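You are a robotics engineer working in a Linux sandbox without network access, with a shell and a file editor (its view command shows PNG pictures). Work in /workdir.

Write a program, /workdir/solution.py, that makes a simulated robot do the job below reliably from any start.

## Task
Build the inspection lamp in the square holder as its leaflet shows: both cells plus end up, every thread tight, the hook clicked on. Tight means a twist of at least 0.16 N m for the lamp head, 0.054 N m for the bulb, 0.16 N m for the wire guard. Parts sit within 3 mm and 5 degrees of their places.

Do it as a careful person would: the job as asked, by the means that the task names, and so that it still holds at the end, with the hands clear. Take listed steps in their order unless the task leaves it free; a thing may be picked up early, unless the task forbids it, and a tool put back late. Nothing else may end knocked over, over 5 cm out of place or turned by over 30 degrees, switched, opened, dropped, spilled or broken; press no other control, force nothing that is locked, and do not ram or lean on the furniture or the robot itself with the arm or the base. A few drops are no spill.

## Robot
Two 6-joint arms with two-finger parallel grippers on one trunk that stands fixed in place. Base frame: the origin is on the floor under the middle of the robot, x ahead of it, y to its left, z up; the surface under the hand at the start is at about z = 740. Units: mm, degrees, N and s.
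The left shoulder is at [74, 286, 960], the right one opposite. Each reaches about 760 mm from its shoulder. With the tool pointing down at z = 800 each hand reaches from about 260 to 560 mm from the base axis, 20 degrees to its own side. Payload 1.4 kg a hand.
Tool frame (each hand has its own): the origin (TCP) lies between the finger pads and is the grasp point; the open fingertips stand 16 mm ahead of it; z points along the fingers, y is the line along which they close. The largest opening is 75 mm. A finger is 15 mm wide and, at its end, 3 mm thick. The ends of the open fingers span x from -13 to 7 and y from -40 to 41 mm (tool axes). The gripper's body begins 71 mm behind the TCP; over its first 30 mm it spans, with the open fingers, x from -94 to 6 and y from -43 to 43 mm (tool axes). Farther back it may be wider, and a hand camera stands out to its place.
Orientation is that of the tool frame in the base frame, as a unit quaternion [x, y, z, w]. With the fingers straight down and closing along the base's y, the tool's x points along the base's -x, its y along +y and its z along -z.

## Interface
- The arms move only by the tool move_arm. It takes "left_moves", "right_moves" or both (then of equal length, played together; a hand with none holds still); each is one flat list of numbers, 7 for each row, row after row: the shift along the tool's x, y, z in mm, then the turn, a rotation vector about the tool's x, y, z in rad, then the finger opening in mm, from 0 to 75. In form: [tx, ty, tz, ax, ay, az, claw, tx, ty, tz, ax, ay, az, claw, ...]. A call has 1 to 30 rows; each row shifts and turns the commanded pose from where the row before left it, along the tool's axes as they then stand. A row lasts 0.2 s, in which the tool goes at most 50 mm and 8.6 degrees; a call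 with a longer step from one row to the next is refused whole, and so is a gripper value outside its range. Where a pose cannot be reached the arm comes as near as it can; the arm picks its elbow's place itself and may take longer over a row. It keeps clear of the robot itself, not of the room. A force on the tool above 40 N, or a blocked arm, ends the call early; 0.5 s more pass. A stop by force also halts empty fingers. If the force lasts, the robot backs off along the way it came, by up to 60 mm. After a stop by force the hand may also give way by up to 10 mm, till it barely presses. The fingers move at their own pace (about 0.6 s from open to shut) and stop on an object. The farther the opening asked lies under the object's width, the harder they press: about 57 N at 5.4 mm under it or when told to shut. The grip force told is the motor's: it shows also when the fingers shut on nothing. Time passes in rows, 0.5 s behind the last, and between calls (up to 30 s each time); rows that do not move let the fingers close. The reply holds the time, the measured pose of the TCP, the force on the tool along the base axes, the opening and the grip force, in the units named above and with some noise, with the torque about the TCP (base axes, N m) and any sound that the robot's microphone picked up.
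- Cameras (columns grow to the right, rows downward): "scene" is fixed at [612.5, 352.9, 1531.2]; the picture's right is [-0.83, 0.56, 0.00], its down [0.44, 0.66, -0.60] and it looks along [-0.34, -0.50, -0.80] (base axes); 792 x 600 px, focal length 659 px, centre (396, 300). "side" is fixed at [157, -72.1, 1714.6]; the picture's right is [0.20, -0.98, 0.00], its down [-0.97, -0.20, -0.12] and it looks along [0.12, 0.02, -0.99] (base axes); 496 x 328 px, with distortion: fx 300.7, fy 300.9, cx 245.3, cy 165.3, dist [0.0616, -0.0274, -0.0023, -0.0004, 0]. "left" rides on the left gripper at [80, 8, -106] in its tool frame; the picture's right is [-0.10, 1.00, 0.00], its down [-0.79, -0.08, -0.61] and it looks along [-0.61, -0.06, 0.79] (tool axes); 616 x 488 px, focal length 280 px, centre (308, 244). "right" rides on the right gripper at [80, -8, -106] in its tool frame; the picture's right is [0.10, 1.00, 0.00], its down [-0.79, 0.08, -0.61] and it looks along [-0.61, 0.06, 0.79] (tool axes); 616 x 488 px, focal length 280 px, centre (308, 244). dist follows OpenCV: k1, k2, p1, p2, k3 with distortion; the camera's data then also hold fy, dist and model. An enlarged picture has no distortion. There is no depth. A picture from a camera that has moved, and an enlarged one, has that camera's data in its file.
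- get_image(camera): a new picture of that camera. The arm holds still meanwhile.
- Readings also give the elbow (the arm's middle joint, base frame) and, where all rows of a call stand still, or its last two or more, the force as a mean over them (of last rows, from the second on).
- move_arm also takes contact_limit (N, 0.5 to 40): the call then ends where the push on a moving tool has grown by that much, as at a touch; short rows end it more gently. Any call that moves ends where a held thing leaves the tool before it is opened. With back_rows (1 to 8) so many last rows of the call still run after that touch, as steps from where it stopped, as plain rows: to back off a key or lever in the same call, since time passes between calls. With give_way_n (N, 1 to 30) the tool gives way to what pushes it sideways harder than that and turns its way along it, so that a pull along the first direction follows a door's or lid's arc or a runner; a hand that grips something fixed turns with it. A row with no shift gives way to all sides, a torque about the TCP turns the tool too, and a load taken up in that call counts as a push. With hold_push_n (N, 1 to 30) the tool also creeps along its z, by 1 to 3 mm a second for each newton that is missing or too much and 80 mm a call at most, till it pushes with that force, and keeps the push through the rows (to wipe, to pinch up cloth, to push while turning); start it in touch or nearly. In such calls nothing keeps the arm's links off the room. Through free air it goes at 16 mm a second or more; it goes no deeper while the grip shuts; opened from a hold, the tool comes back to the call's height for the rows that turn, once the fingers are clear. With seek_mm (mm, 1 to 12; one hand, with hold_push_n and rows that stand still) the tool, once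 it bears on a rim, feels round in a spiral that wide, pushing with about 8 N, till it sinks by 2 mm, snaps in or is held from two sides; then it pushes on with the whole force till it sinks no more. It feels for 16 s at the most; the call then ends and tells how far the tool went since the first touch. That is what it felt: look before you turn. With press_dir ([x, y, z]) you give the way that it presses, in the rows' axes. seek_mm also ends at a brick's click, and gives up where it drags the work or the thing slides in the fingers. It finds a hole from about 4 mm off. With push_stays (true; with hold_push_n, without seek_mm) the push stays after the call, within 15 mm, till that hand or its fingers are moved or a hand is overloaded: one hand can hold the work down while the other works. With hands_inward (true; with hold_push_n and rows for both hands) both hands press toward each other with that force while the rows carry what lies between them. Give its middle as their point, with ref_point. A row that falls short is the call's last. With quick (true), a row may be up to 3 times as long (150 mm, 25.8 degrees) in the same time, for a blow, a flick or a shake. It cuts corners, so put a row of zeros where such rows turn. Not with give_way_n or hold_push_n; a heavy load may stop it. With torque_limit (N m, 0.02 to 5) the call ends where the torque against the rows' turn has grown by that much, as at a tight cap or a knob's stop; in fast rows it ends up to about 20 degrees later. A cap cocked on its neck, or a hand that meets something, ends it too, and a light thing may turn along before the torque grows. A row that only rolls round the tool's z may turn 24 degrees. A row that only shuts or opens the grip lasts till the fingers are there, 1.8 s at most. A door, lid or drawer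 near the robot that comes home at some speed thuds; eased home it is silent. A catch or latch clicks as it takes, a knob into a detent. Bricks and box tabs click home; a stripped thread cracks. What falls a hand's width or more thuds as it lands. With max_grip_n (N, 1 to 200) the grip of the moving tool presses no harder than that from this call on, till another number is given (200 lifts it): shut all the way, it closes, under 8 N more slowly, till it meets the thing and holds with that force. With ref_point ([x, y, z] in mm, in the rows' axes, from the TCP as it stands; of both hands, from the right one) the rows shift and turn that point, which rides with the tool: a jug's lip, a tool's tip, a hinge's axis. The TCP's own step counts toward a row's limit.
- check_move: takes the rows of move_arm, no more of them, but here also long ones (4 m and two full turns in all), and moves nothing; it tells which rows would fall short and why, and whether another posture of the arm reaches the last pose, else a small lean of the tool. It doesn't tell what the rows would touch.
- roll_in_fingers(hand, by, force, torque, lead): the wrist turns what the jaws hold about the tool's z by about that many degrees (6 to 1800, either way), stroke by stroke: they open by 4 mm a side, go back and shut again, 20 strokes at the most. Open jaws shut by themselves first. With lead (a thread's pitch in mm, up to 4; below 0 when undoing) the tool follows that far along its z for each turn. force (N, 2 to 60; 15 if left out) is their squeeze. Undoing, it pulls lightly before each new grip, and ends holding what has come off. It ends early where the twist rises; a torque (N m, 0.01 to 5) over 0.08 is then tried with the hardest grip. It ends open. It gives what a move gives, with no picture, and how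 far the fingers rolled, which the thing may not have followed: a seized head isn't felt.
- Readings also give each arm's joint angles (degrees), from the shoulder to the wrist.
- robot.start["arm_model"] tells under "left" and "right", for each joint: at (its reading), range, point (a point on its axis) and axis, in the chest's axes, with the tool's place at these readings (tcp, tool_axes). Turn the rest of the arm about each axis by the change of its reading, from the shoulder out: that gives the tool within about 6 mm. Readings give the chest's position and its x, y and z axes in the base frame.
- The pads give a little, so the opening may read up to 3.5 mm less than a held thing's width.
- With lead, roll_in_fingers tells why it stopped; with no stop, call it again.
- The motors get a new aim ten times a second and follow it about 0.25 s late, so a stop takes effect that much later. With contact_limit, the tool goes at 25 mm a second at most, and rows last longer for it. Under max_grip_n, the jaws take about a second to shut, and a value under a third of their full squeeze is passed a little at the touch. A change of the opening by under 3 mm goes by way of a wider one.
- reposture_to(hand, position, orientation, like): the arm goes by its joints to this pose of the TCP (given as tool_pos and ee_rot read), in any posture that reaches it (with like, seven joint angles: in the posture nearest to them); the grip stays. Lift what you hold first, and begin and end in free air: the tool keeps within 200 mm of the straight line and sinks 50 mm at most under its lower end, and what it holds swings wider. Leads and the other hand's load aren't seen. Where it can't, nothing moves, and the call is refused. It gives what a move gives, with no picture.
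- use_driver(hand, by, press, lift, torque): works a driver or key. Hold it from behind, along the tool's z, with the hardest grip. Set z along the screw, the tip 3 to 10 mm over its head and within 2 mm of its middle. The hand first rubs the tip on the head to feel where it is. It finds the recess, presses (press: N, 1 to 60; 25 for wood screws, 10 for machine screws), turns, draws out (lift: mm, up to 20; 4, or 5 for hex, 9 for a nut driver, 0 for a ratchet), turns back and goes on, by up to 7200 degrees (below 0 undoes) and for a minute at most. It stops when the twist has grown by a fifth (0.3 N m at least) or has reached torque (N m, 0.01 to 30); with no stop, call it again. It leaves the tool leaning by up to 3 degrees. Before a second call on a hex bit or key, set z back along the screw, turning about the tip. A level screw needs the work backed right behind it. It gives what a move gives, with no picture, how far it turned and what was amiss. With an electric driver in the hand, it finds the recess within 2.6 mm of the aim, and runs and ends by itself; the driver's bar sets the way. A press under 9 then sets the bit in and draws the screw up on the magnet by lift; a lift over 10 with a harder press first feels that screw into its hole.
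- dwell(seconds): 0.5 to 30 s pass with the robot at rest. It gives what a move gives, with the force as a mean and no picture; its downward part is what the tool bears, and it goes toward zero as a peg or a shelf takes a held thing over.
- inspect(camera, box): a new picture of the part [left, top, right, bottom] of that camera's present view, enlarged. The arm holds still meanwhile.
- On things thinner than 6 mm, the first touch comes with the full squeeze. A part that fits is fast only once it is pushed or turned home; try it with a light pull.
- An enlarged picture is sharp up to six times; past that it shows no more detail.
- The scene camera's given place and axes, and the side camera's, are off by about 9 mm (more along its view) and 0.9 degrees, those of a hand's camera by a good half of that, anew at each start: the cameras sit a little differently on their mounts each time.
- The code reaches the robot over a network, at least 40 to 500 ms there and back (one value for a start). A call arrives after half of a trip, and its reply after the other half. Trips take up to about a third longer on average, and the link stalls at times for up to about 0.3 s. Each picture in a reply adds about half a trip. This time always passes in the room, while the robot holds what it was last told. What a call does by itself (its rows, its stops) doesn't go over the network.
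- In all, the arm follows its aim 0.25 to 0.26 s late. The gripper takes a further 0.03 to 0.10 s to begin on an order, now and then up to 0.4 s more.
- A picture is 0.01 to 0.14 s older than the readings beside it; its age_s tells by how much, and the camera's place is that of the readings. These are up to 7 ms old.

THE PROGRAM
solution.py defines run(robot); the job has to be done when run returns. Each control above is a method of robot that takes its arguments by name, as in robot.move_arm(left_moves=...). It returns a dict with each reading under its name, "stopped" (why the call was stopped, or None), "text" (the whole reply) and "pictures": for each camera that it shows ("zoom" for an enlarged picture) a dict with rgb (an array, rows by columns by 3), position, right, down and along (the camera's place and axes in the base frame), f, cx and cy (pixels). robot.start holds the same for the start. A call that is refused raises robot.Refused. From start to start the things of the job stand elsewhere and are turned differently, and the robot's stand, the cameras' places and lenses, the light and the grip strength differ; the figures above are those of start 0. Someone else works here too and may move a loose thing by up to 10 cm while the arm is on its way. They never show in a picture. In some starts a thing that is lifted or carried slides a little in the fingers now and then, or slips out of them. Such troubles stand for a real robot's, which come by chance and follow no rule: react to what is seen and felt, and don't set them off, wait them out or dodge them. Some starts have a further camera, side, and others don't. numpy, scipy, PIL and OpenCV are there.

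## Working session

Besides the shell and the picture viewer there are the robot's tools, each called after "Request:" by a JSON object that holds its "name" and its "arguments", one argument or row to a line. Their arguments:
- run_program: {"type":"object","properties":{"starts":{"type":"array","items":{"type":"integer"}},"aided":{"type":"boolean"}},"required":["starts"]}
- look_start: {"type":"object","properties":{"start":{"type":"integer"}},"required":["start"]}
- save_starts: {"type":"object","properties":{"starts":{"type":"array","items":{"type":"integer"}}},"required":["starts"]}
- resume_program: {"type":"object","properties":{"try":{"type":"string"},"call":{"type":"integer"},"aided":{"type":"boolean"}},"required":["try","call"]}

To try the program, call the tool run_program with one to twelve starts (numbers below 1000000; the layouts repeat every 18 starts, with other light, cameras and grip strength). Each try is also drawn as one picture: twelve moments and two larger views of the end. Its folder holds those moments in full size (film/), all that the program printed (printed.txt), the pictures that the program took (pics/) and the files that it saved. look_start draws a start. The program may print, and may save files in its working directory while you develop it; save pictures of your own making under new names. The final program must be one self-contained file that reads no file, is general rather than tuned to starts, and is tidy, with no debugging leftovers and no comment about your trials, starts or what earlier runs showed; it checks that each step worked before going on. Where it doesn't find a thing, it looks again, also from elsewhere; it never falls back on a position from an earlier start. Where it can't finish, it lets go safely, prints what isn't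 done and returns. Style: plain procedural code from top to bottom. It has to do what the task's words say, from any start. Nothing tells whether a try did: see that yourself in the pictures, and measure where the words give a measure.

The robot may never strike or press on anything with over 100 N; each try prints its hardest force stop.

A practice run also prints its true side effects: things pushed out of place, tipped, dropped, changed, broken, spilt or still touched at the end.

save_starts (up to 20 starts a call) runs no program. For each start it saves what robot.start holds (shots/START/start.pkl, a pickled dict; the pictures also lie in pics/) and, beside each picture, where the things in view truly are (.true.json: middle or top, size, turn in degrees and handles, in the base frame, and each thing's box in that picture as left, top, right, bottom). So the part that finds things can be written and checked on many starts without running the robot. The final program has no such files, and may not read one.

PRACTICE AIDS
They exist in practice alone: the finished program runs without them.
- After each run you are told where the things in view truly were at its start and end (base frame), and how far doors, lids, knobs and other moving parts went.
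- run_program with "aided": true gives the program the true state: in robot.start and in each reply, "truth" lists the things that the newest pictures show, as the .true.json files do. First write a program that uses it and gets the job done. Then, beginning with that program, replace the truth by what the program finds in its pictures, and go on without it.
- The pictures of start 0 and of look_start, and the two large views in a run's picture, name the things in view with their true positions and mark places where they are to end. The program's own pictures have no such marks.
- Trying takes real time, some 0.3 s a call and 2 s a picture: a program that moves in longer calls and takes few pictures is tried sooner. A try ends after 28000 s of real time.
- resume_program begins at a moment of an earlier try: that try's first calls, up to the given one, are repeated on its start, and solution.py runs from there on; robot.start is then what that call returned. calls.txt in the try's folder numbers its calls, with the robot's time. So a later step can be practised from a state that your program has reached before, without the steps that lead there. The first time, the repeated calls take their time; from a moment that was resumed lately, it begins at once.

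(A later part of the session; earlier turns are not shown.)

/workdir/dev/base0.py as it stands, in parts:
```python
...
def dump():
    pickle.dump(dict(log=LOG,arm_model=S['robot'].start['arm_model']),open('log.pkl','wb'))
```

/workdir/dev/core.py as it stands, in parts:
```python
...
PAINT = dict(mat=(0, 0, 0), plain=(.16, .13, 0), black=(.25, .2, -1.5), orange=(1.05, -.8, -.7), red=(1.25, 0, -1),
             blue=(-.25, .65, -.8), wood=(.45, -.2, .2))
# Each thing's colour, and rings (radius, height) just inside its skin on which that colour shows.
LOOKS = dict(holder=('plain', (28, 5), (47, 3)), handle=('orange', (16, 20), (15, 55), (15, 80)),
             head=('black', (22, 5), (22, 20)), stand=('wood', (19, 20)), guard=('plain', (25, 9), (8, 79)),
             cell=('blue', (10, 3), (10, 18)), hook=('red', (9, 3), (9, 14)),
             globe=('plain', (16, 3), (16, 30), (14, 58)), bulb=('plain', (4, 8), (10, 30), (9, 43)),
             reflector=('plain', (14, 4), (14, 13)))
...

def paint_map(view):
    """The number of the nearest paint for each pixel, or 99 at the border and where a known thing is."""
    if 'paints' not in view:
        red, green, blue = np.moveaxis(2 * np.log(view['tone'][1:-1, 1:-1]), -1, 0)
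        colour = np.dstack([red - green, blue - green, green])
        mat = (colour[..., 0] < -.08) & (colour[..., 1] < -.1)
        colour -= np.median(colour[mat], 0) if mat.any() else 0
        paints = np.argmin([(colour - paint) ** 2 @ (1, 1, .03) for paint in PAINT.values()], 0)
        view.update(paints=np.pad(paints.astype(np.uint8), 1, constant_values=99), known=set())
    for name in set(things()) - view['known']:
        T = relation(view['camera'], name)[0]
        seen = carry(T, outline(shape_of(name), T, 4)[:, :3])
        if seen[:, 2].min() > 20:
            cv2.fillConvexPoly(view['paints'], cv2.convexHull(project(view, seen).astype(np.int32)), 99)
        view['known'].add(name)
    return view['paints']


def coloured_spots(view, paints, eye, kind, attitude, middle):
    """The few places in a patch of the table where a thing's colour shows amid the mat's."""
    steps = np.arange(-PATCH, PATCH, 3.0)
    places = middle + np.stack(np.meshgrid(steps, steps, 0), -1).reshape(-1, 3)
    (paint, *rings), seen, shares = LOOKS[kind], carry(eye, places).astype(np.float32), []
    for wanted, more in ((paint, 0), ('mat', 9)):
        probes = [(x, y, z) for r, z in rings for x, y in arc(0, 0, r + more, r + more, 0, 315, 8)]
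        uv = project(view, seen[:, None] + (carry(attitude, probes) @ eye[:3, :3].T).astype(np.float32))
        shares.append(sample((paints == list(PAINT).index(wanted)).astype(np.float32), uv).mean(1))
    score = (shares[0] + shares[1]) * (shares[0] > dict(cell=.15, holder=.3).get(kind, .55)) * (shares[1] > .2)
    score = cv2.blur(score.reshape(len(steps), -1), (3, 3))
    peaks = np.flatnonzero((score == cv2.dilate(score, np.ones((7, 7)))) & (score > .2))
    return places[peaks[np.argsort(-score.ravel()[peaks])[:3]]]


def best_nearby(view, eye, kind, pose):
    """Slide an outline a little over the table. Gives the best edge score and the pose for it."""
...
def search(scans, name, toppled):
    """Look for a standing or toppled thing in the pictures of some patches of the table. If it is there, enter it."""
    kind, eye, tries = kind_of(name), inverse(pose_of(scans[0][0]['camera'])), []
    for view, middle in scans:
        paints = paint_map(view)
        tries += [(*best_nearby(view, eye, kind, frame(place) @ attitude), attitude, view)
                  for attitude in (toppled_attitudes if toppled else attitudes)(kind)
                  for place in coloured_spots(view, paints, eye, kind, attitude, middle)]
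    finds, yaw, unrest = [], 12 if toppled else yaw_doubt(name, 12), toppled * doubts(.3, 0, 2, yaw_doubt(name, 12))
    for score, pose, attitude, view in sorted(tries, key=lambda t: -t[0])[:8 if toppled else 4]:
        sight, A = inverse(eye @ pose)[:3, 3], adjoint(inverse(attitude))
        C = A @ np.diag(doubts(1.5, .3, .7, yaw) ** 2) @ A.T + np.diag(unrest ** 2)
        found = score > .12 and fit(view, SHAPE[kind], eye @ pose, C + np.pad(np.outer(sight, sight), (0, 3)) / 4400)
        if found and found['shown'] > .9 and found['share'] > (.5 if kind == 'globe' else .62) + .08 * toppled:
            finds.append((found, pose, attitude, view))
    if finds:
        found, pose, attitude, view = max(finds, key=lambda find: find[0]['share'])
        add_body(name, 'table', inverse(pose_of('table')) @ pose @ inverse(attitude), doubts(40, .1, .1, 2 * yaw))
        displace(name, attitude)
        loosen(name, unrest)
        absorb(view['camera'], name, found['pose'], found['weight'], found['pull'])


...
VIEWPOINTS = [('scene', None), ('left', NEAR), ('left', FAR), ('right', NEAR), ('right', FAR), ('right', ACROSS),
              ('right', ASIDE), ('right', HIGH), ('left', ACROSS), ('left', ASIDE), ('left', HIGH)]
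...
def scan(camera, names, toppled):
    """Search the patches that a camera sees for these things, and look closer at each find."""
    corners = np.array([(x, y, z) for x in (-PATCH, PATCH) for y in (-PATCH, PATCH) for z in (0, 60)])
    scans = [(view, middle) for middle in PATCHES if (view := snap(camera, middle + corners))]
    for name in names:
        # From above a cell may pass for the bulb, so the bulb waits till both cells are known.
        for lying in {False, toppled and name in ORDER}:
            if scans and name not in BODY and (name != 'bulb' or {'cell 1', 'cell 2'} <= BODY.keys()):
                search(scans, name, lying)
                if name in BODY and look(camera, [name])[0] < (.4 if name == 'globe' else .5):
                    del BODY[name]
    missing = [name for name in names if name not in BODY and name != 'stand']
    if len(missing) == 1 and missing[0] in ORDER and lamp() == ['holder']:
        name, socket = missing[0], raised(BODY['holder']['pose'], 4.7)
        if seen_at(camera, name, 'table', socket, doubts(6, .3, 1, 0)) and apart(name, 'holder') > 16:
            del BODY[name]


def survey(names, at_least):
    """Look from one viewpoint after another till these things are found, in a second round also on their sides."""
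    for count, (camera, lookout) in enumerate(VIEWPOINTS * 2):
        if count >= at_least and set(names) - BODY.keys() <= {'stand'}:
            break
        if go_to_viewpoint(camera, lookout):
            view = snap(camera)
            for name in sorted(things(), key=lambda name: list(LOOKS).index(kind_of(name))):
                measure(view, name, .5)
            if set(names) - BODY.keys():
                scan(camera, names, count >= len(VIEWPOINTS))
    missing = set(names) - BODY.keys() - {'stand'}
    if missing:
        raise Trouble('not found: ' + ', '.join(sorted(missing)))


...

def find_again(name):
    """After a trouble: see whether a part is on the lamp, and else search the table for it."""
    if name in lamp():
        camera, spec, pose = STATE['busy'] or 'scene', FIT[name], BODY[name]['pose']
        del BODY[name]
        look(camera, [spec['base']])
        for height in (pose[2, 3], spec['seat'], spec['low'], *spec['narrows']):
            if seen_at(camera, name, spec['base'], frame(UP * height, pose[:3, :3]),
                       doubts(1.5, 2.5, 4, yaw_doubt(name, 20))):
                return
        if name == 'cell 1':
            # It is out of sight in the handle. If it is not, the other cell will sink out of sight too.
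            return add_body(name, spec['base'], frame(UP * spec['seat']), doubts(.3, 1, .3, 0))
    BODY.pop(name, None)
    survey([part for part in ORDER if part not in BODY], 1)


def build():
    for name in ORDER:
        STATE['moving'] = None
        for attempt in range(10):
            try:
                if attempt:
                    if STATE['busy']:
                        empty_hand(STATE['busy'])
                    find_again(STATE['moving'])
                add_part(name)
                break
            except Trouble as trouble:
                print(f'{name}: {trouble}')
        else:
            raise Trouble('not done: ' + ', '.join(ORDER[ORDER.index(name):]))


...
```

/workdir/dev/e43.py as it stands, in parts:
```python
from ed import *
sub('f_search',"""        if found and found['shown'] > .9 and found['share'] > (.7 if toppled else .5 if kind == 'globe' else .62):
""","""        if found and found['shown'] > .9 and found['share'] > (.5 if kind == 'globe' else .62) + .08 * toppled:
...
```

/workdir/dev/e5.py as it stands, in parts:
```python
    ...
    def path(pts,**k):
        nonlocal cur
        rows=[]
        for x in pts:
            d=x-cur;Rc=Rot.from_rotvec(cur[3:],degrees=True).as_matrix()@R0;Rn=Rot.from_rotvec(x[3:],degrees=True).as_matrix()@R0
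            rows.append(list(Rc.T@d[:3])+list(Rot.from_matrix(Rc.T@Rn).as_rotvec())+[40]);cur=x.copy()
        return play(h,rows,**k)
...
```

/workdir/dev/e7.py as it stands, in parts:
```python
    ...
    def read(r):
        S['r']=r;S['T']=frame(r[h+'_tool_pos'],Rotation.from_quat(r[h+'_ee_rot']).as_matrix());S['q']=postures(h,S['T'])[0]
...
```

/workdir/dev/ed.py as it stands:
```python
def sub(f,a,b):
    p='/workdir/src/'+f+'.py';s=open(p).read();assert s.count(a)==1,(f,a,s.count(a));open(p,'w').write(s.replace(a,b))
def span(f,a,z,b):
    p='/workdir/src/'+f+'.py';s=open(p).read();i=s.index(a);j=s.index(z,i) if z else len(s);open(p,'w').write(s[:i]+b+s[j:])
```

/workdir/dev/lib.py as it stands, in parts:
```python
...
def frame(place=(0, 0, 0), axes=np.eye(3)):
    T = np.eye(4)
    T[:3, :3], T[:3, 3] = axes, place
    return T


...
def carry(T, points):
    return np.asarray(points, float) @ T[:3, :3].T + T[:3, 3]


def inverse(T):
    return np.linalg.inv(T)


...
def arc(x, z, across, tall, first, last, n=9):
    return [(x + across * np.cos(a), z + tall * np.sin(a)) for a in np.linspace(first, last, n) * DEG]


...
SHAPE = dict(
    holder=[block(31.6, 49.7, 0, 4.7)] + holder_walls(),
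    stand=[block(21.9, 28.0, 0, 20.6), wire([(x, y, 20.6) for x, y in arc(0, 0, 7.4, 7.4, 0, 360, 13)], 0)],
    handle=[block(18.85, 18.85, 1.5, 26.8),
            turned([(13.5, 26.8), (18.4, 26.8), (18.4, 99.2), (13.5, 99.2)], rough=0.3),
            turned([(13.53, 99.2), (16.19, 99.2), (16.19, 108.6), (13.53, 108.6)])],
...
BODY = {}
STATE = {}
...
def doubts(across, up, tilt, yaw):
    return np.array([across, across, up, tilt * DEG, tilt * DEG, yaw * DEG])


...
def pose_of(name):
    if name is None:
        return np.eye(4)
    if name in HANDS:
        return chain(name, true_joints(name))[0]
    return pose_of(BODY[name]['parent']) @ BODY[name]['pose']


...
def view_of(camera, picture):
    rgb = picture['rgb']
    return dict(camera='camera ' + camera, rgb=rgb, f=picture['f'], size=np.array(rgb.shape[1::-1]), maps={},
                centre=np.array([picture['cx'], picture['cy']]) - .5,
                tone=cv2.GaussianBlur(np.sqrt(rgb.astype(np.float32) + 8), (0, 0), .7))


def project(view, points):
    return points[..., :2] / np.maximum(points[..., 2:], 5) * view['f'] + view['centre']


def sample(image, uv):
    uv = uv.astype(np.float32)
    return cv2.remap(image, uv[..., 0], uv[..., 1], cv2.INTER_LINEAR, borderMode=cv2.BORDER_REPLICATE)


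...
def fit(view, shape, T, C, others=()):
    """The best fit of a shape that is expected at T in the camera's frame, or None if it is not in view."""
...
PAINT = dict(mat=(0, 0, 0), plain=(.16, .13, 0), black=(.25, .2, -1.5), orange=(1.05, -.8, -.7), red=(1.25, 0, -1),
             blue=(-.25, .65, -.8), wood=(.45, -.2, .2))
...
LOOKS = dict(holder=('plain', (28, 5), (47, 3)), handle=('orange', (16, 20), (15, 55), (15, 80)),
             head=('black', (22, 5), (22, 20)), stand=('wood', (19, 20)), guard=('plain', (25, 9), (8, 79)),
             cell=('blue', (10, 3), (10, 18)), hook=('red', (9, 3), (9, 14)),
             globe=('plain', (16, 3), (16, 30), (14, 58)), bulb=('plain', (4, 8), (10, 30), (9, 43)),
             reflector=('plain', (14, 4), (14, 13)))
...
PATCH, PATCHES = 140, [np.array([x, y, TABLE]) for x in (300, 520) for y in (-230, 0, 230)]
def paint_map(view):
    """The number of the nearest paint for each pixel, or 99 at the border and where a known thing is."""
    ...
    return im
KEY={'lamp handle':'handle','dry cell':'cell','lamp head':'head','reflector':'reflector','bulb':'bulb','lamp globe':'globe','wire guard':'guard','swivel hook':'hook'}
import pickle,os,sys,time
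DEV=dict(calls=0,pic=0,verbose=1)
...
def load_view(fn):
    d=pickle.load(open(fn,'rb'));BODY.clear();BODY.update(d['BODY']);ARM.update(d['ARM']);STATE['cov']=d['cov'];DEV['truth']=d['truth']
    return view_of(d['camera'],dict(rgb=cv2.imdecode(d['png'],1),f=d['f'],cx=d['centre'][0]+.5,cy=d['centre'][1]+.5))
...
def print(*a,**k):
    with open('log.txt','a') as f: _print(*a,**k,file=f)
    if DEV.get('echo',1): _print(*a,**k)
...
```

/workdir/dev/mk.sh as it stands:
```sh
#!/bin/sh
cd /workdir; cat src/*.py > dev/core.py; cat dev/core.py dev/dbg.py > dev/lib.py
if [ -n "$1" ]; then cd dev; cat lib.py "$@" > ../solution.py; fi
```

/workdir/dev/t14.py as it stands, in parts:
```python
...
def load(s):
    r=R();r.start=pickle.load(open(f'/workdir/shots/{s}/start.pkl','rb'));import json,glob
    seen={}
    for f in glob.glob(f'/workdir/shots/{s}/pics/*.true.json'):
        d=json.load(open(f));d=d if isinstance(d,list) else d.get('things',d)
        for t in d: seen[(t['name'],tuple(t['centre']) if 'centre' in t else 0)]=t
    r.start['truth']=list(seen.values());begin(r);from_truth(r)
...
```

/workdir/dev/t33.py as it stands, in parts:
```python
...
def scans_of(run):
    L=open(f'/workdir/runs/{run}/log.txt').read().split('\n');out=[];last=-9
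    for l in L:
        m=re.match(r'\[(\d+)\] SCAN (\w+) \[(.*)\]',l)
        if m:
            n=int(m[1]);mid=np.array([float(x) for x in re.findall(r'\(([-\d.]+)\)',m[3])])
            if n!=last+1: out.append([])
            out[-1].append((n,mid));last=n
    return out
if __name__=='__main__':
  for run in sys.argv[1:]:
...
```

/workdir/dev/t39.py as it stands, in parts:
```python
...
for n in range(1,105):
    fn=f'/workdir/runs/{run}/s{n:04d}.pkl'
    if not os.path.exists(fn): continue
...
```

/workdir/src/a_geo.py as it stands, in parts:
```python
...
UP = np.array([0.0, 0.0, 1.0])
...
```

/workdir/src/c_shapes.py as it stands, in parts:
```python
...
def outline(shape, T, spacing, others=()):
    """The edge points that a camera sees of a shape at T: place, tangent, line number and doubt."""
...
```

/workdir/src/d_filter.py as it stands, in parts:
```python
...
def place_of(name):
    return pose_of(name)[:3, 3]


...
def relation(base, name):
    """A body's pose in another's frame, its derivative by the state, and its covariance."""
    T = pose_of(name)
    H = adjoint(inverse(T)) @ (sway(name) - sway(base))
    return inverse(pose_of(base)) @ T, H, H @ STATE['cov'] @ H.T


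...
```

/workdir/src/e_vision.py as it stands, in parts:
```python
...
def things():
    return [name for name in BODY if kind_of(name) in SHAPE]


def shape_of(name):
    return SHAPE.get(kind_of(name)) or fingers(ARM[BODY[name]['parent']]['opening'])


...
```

View /workdir/pics/a.png

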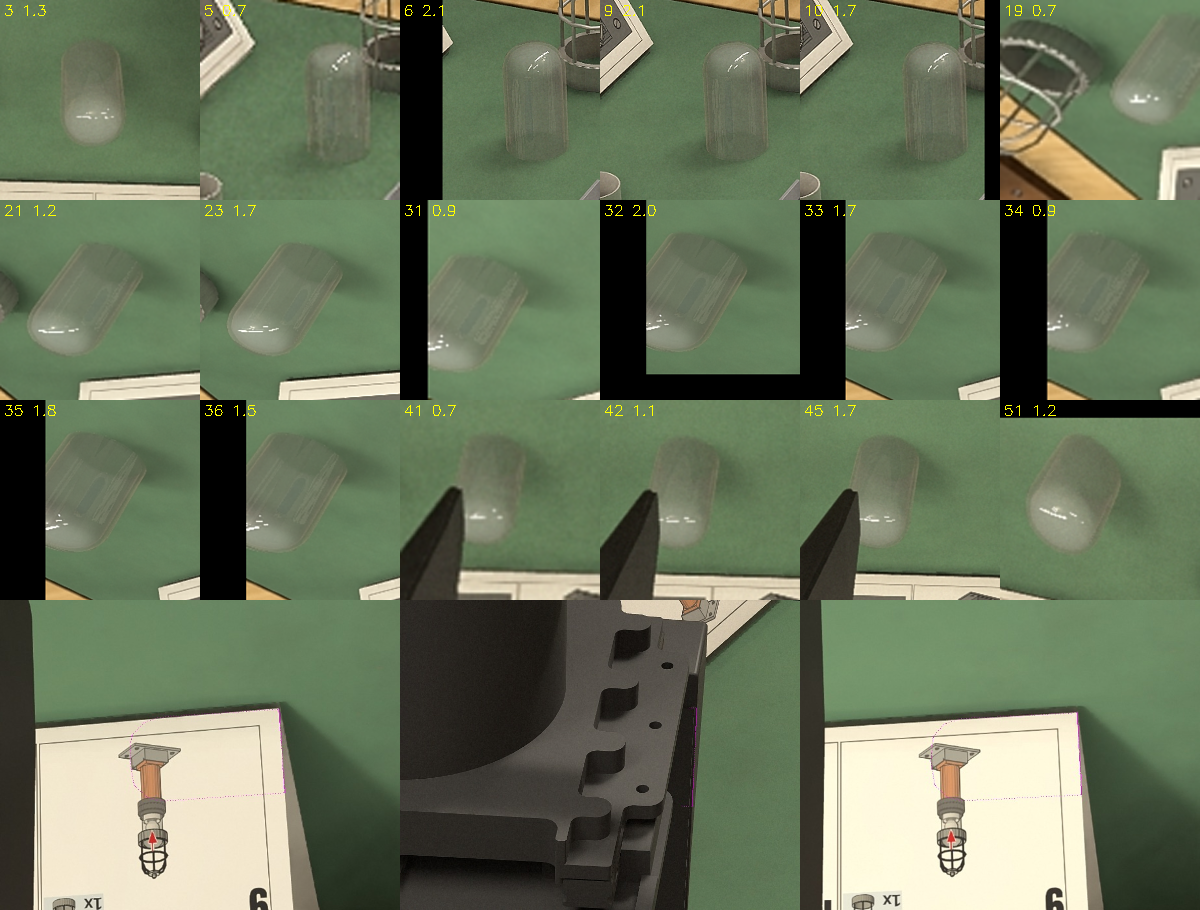

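```bash
cd /workdir/dev; export OMP_NUM_THREADS=1 OPENBLAS_NUM_THREADS=1; cat > t40.py <<'E'
from lib import *
import glob,re
DEV['save']=0;DEV['verbose']=0
W=sys.stdout.write
def groups(run):
    """scan pictures of each viewpoint: (n, middle)"""
    L=open(run+'/log.txt').read().split('\n');out=[]
    for l in L:
        if 'PART' in l: break
        m=re.match(r'\[(\d+)\] viewpoint (\w+).* True',l)
        if m: out.append((int(m[1]),m[2]))
    return out
def scans_at(run,n0):
    v=load_view(f'{run}/s{n0+1:04d}.pkl');cam=v['camera'][7:]
    fn=f'{run}/s{n0+2:04d}.pkl'
    if not os.path.exists(fn): return []
    load_view(fn);sc=[];n=n0+2
    corners = np.array([(x, y, z) for x in (-PATCH, PATCH) for y in (-PATCH, PATCH) for z in (0, 60)])
    d=pickle.load(open(f'{run}/s{n0+1:04d}.pkl','rb'));size=v['size'];lens=dict(f=v['f'],centre=v['centre'])
    for mid in PATCHES:
        seen=carry(inverse(pose_of('camera '+cam)),mid+corners);uv=project(lens,seen)
        low,high=np.maximum(uv.min(0),0),np.minimum(uv.max(0),size)
        if (high-low<8).any(): continue
        fn=f'{run}/s{n:04d}.pkl';n+=1
        if not os.path.exists(fn): return []
        d=pickle.load(open(fn,'rb'))
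        if d['camera']!=cam: return []
        sc.append((view_of(cam,dict(rgb=cv2.imdecode(d['png'],1),f=d['f'],cx=d['centre'][0]+.5,cy=d['centre'][1]+.5)),mid))
    STATE['slots']={n:b['slot'] for n,b in BODY.items()}
    return sc
def globe_of(run):
    for fn in sorted(glob.glob(run+'/s00[0-6]*.pkl')):
        t=[t for t in pickle.load(open(fn,'rb'))['truth'] or [] if t['name']=='lamp globe']
        if t: return np.array([*t[0]['centre'][:2],740.])
if __name__=='__main__':
  for run in sys.argv[1:]:
    g=globe_of(run);row=[]
    for n0,cam in groups(run)[:5]:
        sc=scans_at(run,n0)
        if not sc or 'globe' in BODY: continue
        eye=inverse(pose_of('camera '+cam));best=None
        for v,mid in sc:
            if np.abs(g-mid)[:2].max()>PATCH: continue
            T=eye@frame(g);sight=inverse(T)[:3,3]
            f=fit(v,SHAPE['globe'],T,np.diag(doubts(7,.3,.7,0)**2)+np.pad(np.outer(sight,sight),(0,3))/4400)
            if f and f['shown']>.9 and (best is None or f['share']>best[0]['share']): best=f,v
        if not best: row.append(f'{cam[0]} --');continue
        f,v=best;paints=paint_map(v);sh=[];col=[]
        r,gr,b=np.moveaxis(2*np.log(v['tone']),-1,0);colour=np.dstack([r-gr,b-gr,gr])
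        for wanted,more in(('plain',0),('mat',9)):
            pr=[(x,y,z) for r,z in LOOKS['globe'][1:] for x,y in arc(0,0,r+more,r+more,0,315,8)]
            uv=project(v,carry(f['pose'],pr))[None]
            sh.append(sample((paints==list(PAINT).index(wanted)).astype(np.float32),uv).mean());col.append(np.median(sample(colour,uv)[0],0))
        d=col[0]-col[1]
        row.append(f"{cam[0]} f{f['share']*100:.0f} p{sh[0]*100:.0f} m{sh[1]*100:.0f} d{d[0]*100:.0f},{d[1]*100:.0f}")
    W(run[-3:]+' '+' | '.join(row)+'\n');sys.stdout.flush()
E
(python3 t40.py ../runs/025_start* > o1.txt 2>&1 & python3 t40.py ../runs/033_start* > o2.txt 2>&1; wait); cat o1.txt o2.txt | cut -c1-200
```

```text
100 s f43 p99 m58 d10,5 | l f57 p100 m67 d17,11
101 s f47 p97 m67 d13,6 | l f50 p100 m60 d14,10 | l f51 p92 m52 d11,8 | r f41 p100 m42 d2,4 | r f58 p100 m67 d16,11
102 s f43 p100 m71 d13,8 | l f6 p0 m8 d1,0 | l f54 p100 m52 d8,8 | r f53 p100 m62 d17,11 | r f55 p100 m67 d15,11
103 s f35 p100 m25 d-1,4 | l f31 p79 m65 d11,7 | l -- | r f69 p100 m67 d17,16
104 s f31 p42 m12 d-1,1 | l -- | l -- | r -- | r --
105 s f39 p100 m67 d14,7 | l f52 p96 m41 d3,8 | l f54 p96 m42 d3,7 | r f54 p88 m58 d16,9 | r f55 p100 m58 d16,10
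106 s f39 p76 m86 d10,4 | l f43 p100 m54 d12,7 | l f38 p97 m67 d13,6 | r f59 p100 m60 d16,10
107 s f47 p100 m62 d13,10 | l f45 p100 m49 d6,6 | l f47 p100 m63 d15,9 | r f60 p100 m52 d10,8
108 s f66 p100 m50 d11,10 | l -- | l -- | r -- | r --
109 s f31 p100 m54 d13,8 | l f51 p100 m56 d14,9 | l -- | r f69 p100 m58 d17,12
110 s f52 p100 m54 d10,7 | l f57 p96 m50 d8,5 | l -- | r f70 p96 m48 d8,11
111 s f43 p89 m59 d3,7 | l f38 p92 m67 d14,7 | l -- | r f54 p100 m62 d14,12 | r --
112 s f6 p29 m58 d0,-0 | l f39 p0 m17 d38,-7 | l f32 p8 m17 d43,-13 | r f39 p67 m29 d-1,3 | r f65 p100 m47 d4,7
113 s f41 p100 m62 d12,7 | l f32 p100 m58 d9,6 | l -- | r f63 p100 m50 d10,9
114 s f32 p86 m68 d7,4 | l f58 p100 m67 d16,11
115 s f53 p100 m53 d12,8
116 s f36 p98 m67 d13,9 | l f25 p27 m29 d-1,1 | l f40 p94 m56 d7,7 | r f51 p83 m50 d13,9 | r f60 p100 m63 d17,12
117 s f27 p74 m33 d1,2 | l f52 p100 m58 d14,10
118 s f52 p100 m66 d16,9
119 s f46 p96 m50 d7,6 | l f44 p100 m58 d12,10 | l -- | r f34 p92 m54 d12,10 | r f38 p100 m67 d15,11
120 s f41 p100 m54 d14,10 | l f5 p0 m15 d1,-0 | l f37 p100 m54 d10,9 | r f44 p100 m62 d17,11 | r f44 p100 m67 d16,12
121 s f12 p19 m29 d-1,-2 | l f35 p96 m65 d10,7 | l -- | r f66 p100 m67 d17,15
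122 s f58 p100 m50 d10,6
126 s f54 p88 m43 d4,8
```

```bash
cd /workdir/dev; export OMP_NUM_THREADS=1 OPENBLAS_NUM_THREADS=1; cat > t41.py <<'E'
from t40 import *
out=[]
for run in sys.argv[2:]:
    g=globe_of(run)
    for n0,cam in groups(run)[:9]:
        sc=scans_at(run,n0)
        if not sc or 'globe' in BODY: continue
        eye=inverse(pose_of('camera '+cam));tries=[]
        for v,mid in sc:
            paints=paint_map(v)
            tries+=[(*best_nearby(v,eye,'globe',frame(p)),v) for p in coloured_spots(v,paints,eye,'globe',np.eye(4),mid)]
        for rank,(score,pose,v) in enumerate(sorted(tries,key=lambda t:-t[0])[:7]):
            T=eye@pose;sight=inverse(T)[:3,3]
            f=fit(v,SHAPE['globe'],T,np.diag(doubts(1.5,.3,.7,0)**2)+np.pad(np.outer(sight,sight),(0,3))/4400)
            if not f or f['shown']<=.9: continue
            r,gr,b=np.moveaxis(2*np.log(v['tone']),-1,0);colour=np.dstack([r-gr,b-gr,gr])
            mat=(colour[...,0]<-.08)&(colour[...,1]<-.1);m0=np.median(colour[mat],0) if mat.any() else np.zeros(3);cols=[]
            for more in(0,9):
                pr=[(x,y,z) for r,z in LOOKS['globe'][1:] for x,y in arc(0,0,r+more,r+more,0,315,8)]
                cols.append(sample(colour,project(v,carry(f['pose'],pr))[None])[0]-m0)
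            out.append(dict(run=run[-3:],n0=n0,cam=cam,rank=rank,score=score,share=f['share'],cols=cols,m0=m0,err=np.linalg.norm((pose[:3,3]-g)[:2]),guard='guard' in BODY,place=pose[:3,3]))
pickle.dump(out,open(sys.argv[1],'wb'))
E
(python3 t41.py g1.pkl ../runs/025_start* > o1.txt 2>&1 & python3 t41.py g2.pkl ../runs/033_start* > o2.txt 2>&1; wait); cat o1.txt o2.txt | tail -3; cat > t42.py <<'E'
import pickle,numpy as np
np.set_printoptions(precision=2,suppress=True,linewidth=200)
D=pickle.load(open('g1.pkl','rb'))+pickle.load(open('g2.pkl','rb'))
T=[d for d in D if d['err']<25];F=[d for d in D if d['err']>=25]
pc=lambda a:np.percentile(a,[0,5,25,50,75,95,100],axis=0).T
print(len(T),len(F),'mat',pc([d['m0'] for d in D]))
for n,S in(('true',T),('false',F)):
    print(n,'score',pc([d['score'] for d in S]),'share',pc([d['share'] for d in S]),'rank',np.bincount([d['rank'] for d in S]))
    print(pc(np.vstack([d['cols'][0] for d in S])))
    print('median',pc([np.median(d['cols'][0],0) for d in S]))
E
python3 t42.py
```

```text
129 576 mat [[-0.29 -0.24 -0.22 -0.2  -0.19 -0.15 -0.12]
 [-0.35 -0.34 -0.3  -0.28 -0.26 -0.24 -0.2 ]
 [ 4.63  4.74  4.88  4.96  5.05  5.13  5.26]]
true score [0.03 0.06 0.12 0.16 0.18 0.23 0.29] share [0.16 0.23 0.36 0.44 0.54 0.66 0.7 ] rank [55 24 12 14 13  5  6]
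[[-0.03  0.1   0.14  0.16  0.18  0.22  0.52]
 [-0.21  0.04  0.08  0.11  0.14  0.17  0.27]
 [-1.38 -0.19 -0.1  -0.01  0.11  0.24  0.56]]
median [[ 0.11  0.13  0.15  0.16  0.18  0.2   0.23]
 [ 0.05  0.07  0.09  0.11  0.12  0.16  0.19]
 [-0.17 -0.12 -0.07 -0.01  0.05  0.13  0.3 ]]
false score [0.01 0.05 0.08 0.1  0.13 0.19 0.24] share [0.03 0.11 0.18 0.22 0.28 0.4  0.57] rank [52 81 89 87 88 92 87]
[[-0.05 -0.01  0.16  0.23  0.25  0.27  1.33]
 [-1.29 -0.02  0.05  0.17  0.19  0.23  0.33]
 [-2.25 -0.62 -0.16  0.09  0.49  0.64  0.74]]
median [[-0.    0.12  0.2   0.24  0.25  0.26  0.34]
 [-0.07  0.03  0.14  0.17  0.19  0.23  0.31]
 [-0.95 -0.35 -0.08  0.09  0.5   0.64  0.73]]
```

```bash
cd /workdir/dev; cat >> t42.py <<'E'
print()
for tol in ((.09,.1,.35),(.08,.08,.3),(.1,.12,.4)):
    def milk(c): return ((((c-(.16,.11,0))/tol)**2).sum(1)<1).mean()
    def matt(c): return (c**2@(1,1,.03)<(c-(.16,.13,0))**2@(1,1,.03)).mean()
    for d in D: d['p']=milk(d['cols'][0]);d['m']=matt(d['cols'][1])
    print(tol,'true p',pc([d['p'] for d in T]),'false p',pc([d['p'] for d in F]),'true m',pc([d['m'] for d in T]))
    for pm in (.55,.7):
      for sh in (.25,.3,.35,.4,.5):
        ok=lambda d:d['p']>pm and d['share']>sh and d['m']>.2
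        print('  ',pm,sh,'true',sum(map(ok,T)),'false',sum(map(ok,F)),end=';')
      print()
tol=(.09,.1,.35)
for d in F:
    d['p']=milk(d['cols'][0])
    if d['p']>.55 and d['share']>.25: print(d['run'],d['n0'],d['cam'],d['place'].round(),'err %.0f p %.2f m %.2f share %.2f score %.2f'%(d['err'],d['p'],d['m'],d['share'],d['score']),d['guard'])
E
python3 t42.py | sed -n '/^$/,$p' | head -50
```

```text
(0.09, 0.1, 0.35) true p [0.29 0.54 0.79 0.92 1.   1.   1.  ] false p [0.   0.   0.   0.   0.04 0.39 1.  ] true m [0.21 0.27 0.5  0.58 0.67 0.69 0.83]
   0.55 0.25 true 110 false 9;   0.55 0.3 true 106 false 7;   0.55 0.35 true 95 false 7;   0.55 0.4 true 83 false 7;   0.55 0.5 true 48 false 4;
   0.7 0.25 true 102 false 5;   0.7 0.3 true 99 false 4;   0.7 0.35 true 91 false 4;   0.7 0.4 true 79 false 4;   0.7 0.5 true 46 false 1;
(0.08, 0.08, 0.3) true p [0.21 0.42 0.62 0.83 0.92 1.   1.  ] false p [0.   0.   0.   0.   0.04 0.3  1.  ] true m [0.21 0.27 0.5  0.58 0.67 0.69 0.83]
   0.55 0.25 true 103 false 6;   0.55 0.3 true 99 false 4;   0.55 0.35 true 90 false 4;   0.55 0.4 true 79 false 4;   0.55 0.5 true 45 false 1;
   0.7 0.25 true 86 false 4;   0.7 0.3 true 84 false 4;   0.7 0.35 true 78 false 4;   0.7 0.4 true 68 false 4;   0.7 0.5 true 39 false 1;
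(0.1, 0.12, 0.4) true p [0.38 0.62 0.83 0.96 1.   1.   1.  ] false p [0.   0.   0.   0.   0.08 0.51 1.  ] true m [0.21 0.27 0.5  0.58 0.67 0.69 0.83]
   0.55 0.25 true 112 false 10;   0.55 0.3 true 108 false 8;   0.55 0.35 true 97 false 8;   0.55 0.4 true 85 false 8;   0.55 0.5 true 50 false 5;
   0.7 0.25 true 109 false 8;   0.7 0.3 true 106 false 7;   0.7 0.35 true 95 false 7;   0.7 0.4 true 83 false 7;   0.7 0.5 true 49 false 4;
104 4 scene [ 268. -132.  740.] err 35 p 0.58 m 0.50 share 0.54 score 0.18 False
104 68 right [ 265. -187.  740.] err 40 p 0.75 m 0.42 share 0.27 score 0.08 True
104 87 left [ 279. -150.  740.] err 38 p 0.62 m 0.33 share 0.57 score 0.19 True
104 87 left [ 280. -143.  740.] err 40 p 0.58 m 0.33 share 0.56 score 0.10 True
112 4 scene [536.  87. 740.] err 51 p 1.00 m 0.62 share 0.50 score 0.15 False
112 4 scene [536.  87. 740.] err 50 p 1.00 m 0.62 share 0.49 score 0.13 False
117 4 scene [496. -97. 740.] err 45 p 0.92 m 0.50 share 0.43 score 0.14 False
117 4 scene [497. -98. 740.] err 46 p 0.92 m 0.50 share 0.44 score 0.14 False
119 4 scene [ 464. -256.  740.] err 52 p 0.67 m 0.50 share 0.29 score 0.12 False
```

```bash
cd /workdir; python3 - <<'E'
import re,glob,collections,numpy as np
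S=collections.defaultdict(list)
for f in sorted(glob.glob('runs/025*/log.txt')+glob.glob('runs/033*/log.txt')):
    ph=None;k=0
    for l in open(f):
        m=re.search(r">> (\w+) \['?(.*?)'?\]",l)
        if m and m[1]!='park': ph=(m[1],m[2].split("'")[-1]);k=0
        if 'viewpoint' in l: ph=None
        m=re.search(r'see (left|right) (\w+(?: \d)?) ([\d.]+)',l)
        if m and ph and ph[1]==m[2]:
            S[(m[2].split()[0],ph[0]+('0' if k==0 and ph[0]=='pick_up' else ''))].append(float(m[3]));k+=1
for kind in ('globe','reflector','bulb','hook','cell','guard','head','handle'):
    print(kind,' | '.join(f"{p} {np.sort(v)[:3].round(2)} med {np.median(v):.2f}" for (k,p),v in S.items() if k==kind).replace('0.','.'))
E
```

```text
globe pick_up0 [.06 .17 .47] med .64 | pick_up [.55 .56 .65] med .80 | bring [.6  .62 .63] med .83 | work_in [.68 .74 .75] med .85 | check_seat [.79 .8  .8 ] med .85 | set_down [.6  .63 .86] med .74
reflector pick_up0 [.01 .83 .84] med .89 | pick_up [.5  .61 .62] med .76 | bring [.57 .57 .59] med .67 | work_in [.53 .53 .57] med .68 | check_seat [.74 .77 .79] med .91
bulb pick_up0 [.71 .72 .74] med .80 | pick_up [.53 .53 .55] med .69 | bring [.61 .65 .66] med .74 | work_in [.58 .6  .61] med .71 | screw [.6  .62 .62] med .80 | check_seat [.76 .77 .8 ] med .85 | set_down [.7  .7  .79] med .74
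hook pick_up0 [.78 .81 .83] med .89 | pick_up [.7  .74 .75] med .84 | bring [.81 .81 .82] med .87 | work_in [.8 .8 .8] med .85 | check_seat [.83 .84 .85] med .89 | set_down [.76 .82] med .79
cell pick_up0 [.03 .07 .65] med .83 | pick_up [.   .62 .63] med .75 | bring [.6  .61 .62] med .74 | work_in [.62 .63 .63] med .74 | check_seat [.17 .17 .18] med .34 | set_down [.66 .73 .79] med .80
guard pick_up0 [.21 .75 .76] med .80 | pick_up [.44 .71 .73] med .81 | bring [.46 .46 .48] med .78 | work_in [.5  .66 .67] med .77 | set_down [.46 .49 .84] med .67 | screw [.67 .68 .68] med .79 | check_seat [.71 .72 .72] med .78
head pick_up0 [.77 .77 .81] med .83 | pick_up [.68 .71 .71] med .83 | bring [.7  .71 .71] med .80 | work_in [.7  .71 .71] med .79 | screw [.67 .7  .71] med .84 | check_seat [.76 .76 .78] med .86 | set_down [.81 .84] med .82
handle pick_up0 [.69 .73 .76] med .80 | pick_up [.67 .67 .67] med .79 | bring [.68 .68 .69] med .78 | work_in [.66 .68 .68] med .76 | check_seat [.74 .74 .75] med .80
```

```bash
cd /workdir/dev; export OMP_NUM_THREADS=1 OPENBLAS_NUM_THREADS=1; cat > e44.py <<'E'
from ed import *
sub('f_search',"""             blue=(-.25, .65, -.8), wood=(.45, -.2, .2))
""","""             blue=(-.25, .65, -.8), wood=(.45, -.2, .2))
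# The mat as it shows through the milky globe, and how much that colour varies.
MILKY, MILKY_RANGE = (.16, .11, 0), (.09, .1, .35)
""")
sub('f_search',"globe=('plain',","globe=('milky',")
span('f_search','def paint_map','def coloured_spots','''def paint_maps(view):
    """For each paint, the pixels that show it, less the picture's border and the things that are known."""
    if 'paints' not in view:
        red, green, blue = np.moveaxis(2 * np.log(view['tone']), -1, 0)
        colour = np.dstack([red - green, blue - green, green])
        mat = (colour[..., 0] < -.08) & (colour[..., 1] < -.1)
        colour -= np.median(colour[mat], 0) if mat.any() else 0
        nearest = np.argmin([(colour - paint) ** 2 @ (1, 1, .03) for paint in PAINT.values()], 0)
        paints = {paint: nearest == k for k, paint in enumerate(PAINT)}
        paints['milky'] = np.linalg.norm((colour - MILKY) / MILKY_RANGE, axis=2) < 1
        view.update(paints=paints, unknown=np.pad(np.ones_like(green[2:, 2:]), 1), known=set())
    for name in set(things()) - view['known']:
        T = relation(view['camera'], name)[0]
        seen = carry(T, outline(shape_of(name), T, 4)[:, :3])
        if seen[:, 2].min() > 20:
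            cv2.fillConvexPoly(view['unknown'], cv2.convexHull(project(view, seen).astype(np.int32)), 0)
        view['known'].add(name)
    return {paint: shown * view['unknown'] for paint, shown in view['paints'].items()}


''')
sub('f_search',"sample((paints == list(PAINT).index(wanted)).astype(np.float32), uv)","sample(paints[wanted], uv)")
sub('f_search',"paints = paint_map(view)","paints = paint_maps(view)")
sub('f_search',"""    for score, pose, attitude, view in sorted(tries""","""    least_score, least_share = (.05, .3) if kind == 'globe' else (.12, .62)
    for score, pose, attitude, view in sorted(tries""")
sub('f_search',"""        found = score > .12 and fit(view, SHAPE[kind], eye @ pose, C + np.pad(np.outer(sight, sight), (0, 3)) / 4400)
        if found and found['shown'] > .9 and found['share'] > (.5 if kind == 'globe' else .62) + .08 * toppled:
""","""        C[:3, :3] += np.outer(sight, sight) / 4400
        found = score > least_score and fit(view, SHAPE[kind], eye @ pose, C)
        if found and found['shown'] > .9 and found['share'] > least_share + .08 * toppled:
""")
sub('i_find',"(.4 if name == 'globe' else .5)","(.3 if name == 'globe' else .5)")
E
python3 e44.py; ./mk.sh; cat > t43.py <<'E'
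from t40 import *
for run in sys.argv[1:]:
    g=globe_of(run);row=[]
    for n0,cam in groups(run)[:11]:
        sc=scans_at(run,n0)
        if not sc or 'globe' in BODY: continue
        search(sc,'globe',False)
        if 'globe' in BODY: row.append('%s%.0f'%(cam[0],np.linalg.norm((place_of('globe')-g)[:2])))
        else: row.append(cam[0]+'-')
    W(run[-3:]+' '+' '.join(row)+'; ');sys.stdout.flush()
E
(python3 t43.py ../runs/025_start* > o1.txt 2>&1 & python3 t43.py ../runs/033_start* > o2.txt 2>&1; wait); cat o1.txt; echo; cat o2.txt
```

```text
100 s9 l9; 101 s25 l4 l5 r6 r6; 102 s5 l- l3 r4 r5 r4 r3; 103 s14 l7 l- r14; 104 s23 l- l- r- r- r27 r- r- l38; 105 s18 l9 l6 r6 r5 r- r4; 106 s13 l8 l8 r5; 107 s23 l8 l6 r8; 108 s8 l- l- r- r- r8 r8 l10 l10 l- s9; 109 s- l15 l- r7; 110 s12 l7 l- r10; 111 s9 l3 l- r7 r- r2 r6; 
112 s16 l- l- r- r10; 113 s18 l0 l- r2; 114 s17 l7; 115 s17; 116 s11 l- l7 r12 r13; 117 s14 l5; 118 s13; 119 s18 l10 l- r12 r11 r9 r9 l10 l8 s12 l11; 120 s28 l- l1 r3 r3 r3 r3; 121 s- l20 l- r25; 122 s15; 126 s18; 
```

```bash
cd /workdir/dev; export OMP_NUM_THREADS=1 OPENBLAS_NUM_THREADS=1; cat > t44.py <<'E'
from t40 import *
if sys.argv[1]=='a':
  for run,lo,g in(('../runs/031_start12',250,(326,73)),('../runs/030_start3',266,(574,143))):
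    for n0,cam in [x for x in groups(run) if x[0]>=lo][:9]:
        sc=scans_at(run,n0)
        if not sc or 'globe' in BODY: continue
        search(sc,'globe',False);st='globe' in BODY
        if not st: search(sc,'globe',True)
        W(('%s%s%.0f '%(cam[0],'STAND' if st else '',np.linalg.norm(carry(pose_of('globe'),UP*34)[:2]-g))) if 'globe' in BODY else cam[0]+'- ');sys.stdout.flush()
    W('\n')
else:
  for run in ('../runs/033_start119','../runs/025_start108','../runs/025_start102'):
    g=globe_of(run)
    for n0,cam in groups(run)[:9]:
        sc=scans_at(run,n0)
        if not sc or 'globe' in BODY: continue
        search(sc,'globe',False)
        if 'globe' in BODY: BODY['globe 2']=BODY.pop('globe');STATE['slots']['globe 2']=STATE['slots'].pop('globe')
        search(sc,'globe',True)
        W(('%s%s '%(cam[0],(carry(pose_of('globe'),UP*34)-g).round()[:2])) if 'globe' in BODY else cam[0]+'- ');sys.stdout.flush()
    W('\n')
E
(timeout 550 python3 t44.py a > o1.txt 2>&1 & timeout 550 python3 t44.py b > o2.txt 2>&1; wait); cat o1.txt; echo; cat o2.txt
```

```text
s3 l3 l- r4 r- r2 r- lSTAND14 l4 
s22 l22 l- r22 r22 r- r21 l23 l329 

s- l- l- r- r- r- r- l- l- 
s- l- l- r- r- r- r- l- l- 
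s- l- l- r- r- r- r- 
```

```bash
cd /workdir/dev; export OMP_NUM_THREADS=1 OPENBLAS_NUM_THREADS=1; cat > e45.py <<'E'
from ed import *
sub('i_find','''def survey(names, at_least):
    """Look from one viewpoint after another till these things are found, in a second round also on their sides."""''','''def survey(names, at_least, toppled=False):
    """Look from one viewpoint after another till these things are found. Toppled ones are looked for in a second
    round, or if asked for in the first."""''')
sub('i_find',"scan(camera, names, count >= len(VIEWPOINTS))","scan(camera, names, toppled or count >= len(VIEWPOINTS))")
sub('j_steps',"def find_again(name):","def find_again(name, toppled):")
sub('j_steps',"if part not in BODY], 1)","if part not in BODY], 1, toppled)")
sub('j_steps',"find_again(STATE['moving'])","find_again(STATE['moving'], attempt % 3 == 0)")
E
python3 e45.py; ./mk.sh w.py; awk 'length>120 {print FILENAME": "FNR": "length}' ../src/*.py; sed -n '/^def search/,$p' ../src/f_search.py
```

```text
def search(scans, name, toppled):
    """Look for a standing or toppled thing in the pictures of some patches of the table. If it is there, enter it."""
    kind, eye, tries = kind_of(name), inverse(pose_of(scans[0][0]['camera'])), []
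    for view, middle in scans:
        paints = paint_maps(view)
        tries += [(*best_nearby(view, eye, kind, frame(place) @ attitude), attitude, view)
                  for attitude in (toppled_attitudes if toppled else attitudes)(kind)
                  for place in coloured_spots(view, paints, eye, kind, attitude, middle)]
    finds, yaw, unrest = [], 12 if toppled else yaw_doubt(name, 12), toppled * doubts(.3, 0, 2, yaw_doubt(name, 12))
    least_score, least_share = (.05, .3) if kind == 'globe' else (.12, .62)
    for score, pose, attitude, view in sorted(tries, key=lambda t: -t[0])[:8 if toppled else 4]:
        sight, A = inverse(eye @ pose)[:3, 3], adjoint(inverse(attitude))
        C = A @ np.diag(doubts(1.5, .3, .7, yaw) ** 2) @ A.T + np.diag(unrest ** 2)
        C[:3, :3] += np.outer(sight, sight) / 4400
        found = score > least_score and fit(view, SHAPE[kind], eye @ pose, C)
        if found and found['shown'] > .9 and found['share'] > least_share + .08 * toppled:
            finds.append((found, pose, attitude, view))
    if finds:
        found, pose, attitude, view = max(finds, key=lambda find: find[0]['share'])
        add_body(name, 'table', inverse(pose_of('table')) @ pose @ inverse(attitude), doubts(40, .1, .1, 2 * yaw))
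        displace(name, attitude)
        loosen(name, unrest)
        absorb(view['camera'], name, found['pose'], found['weight'], found['pull'])
```

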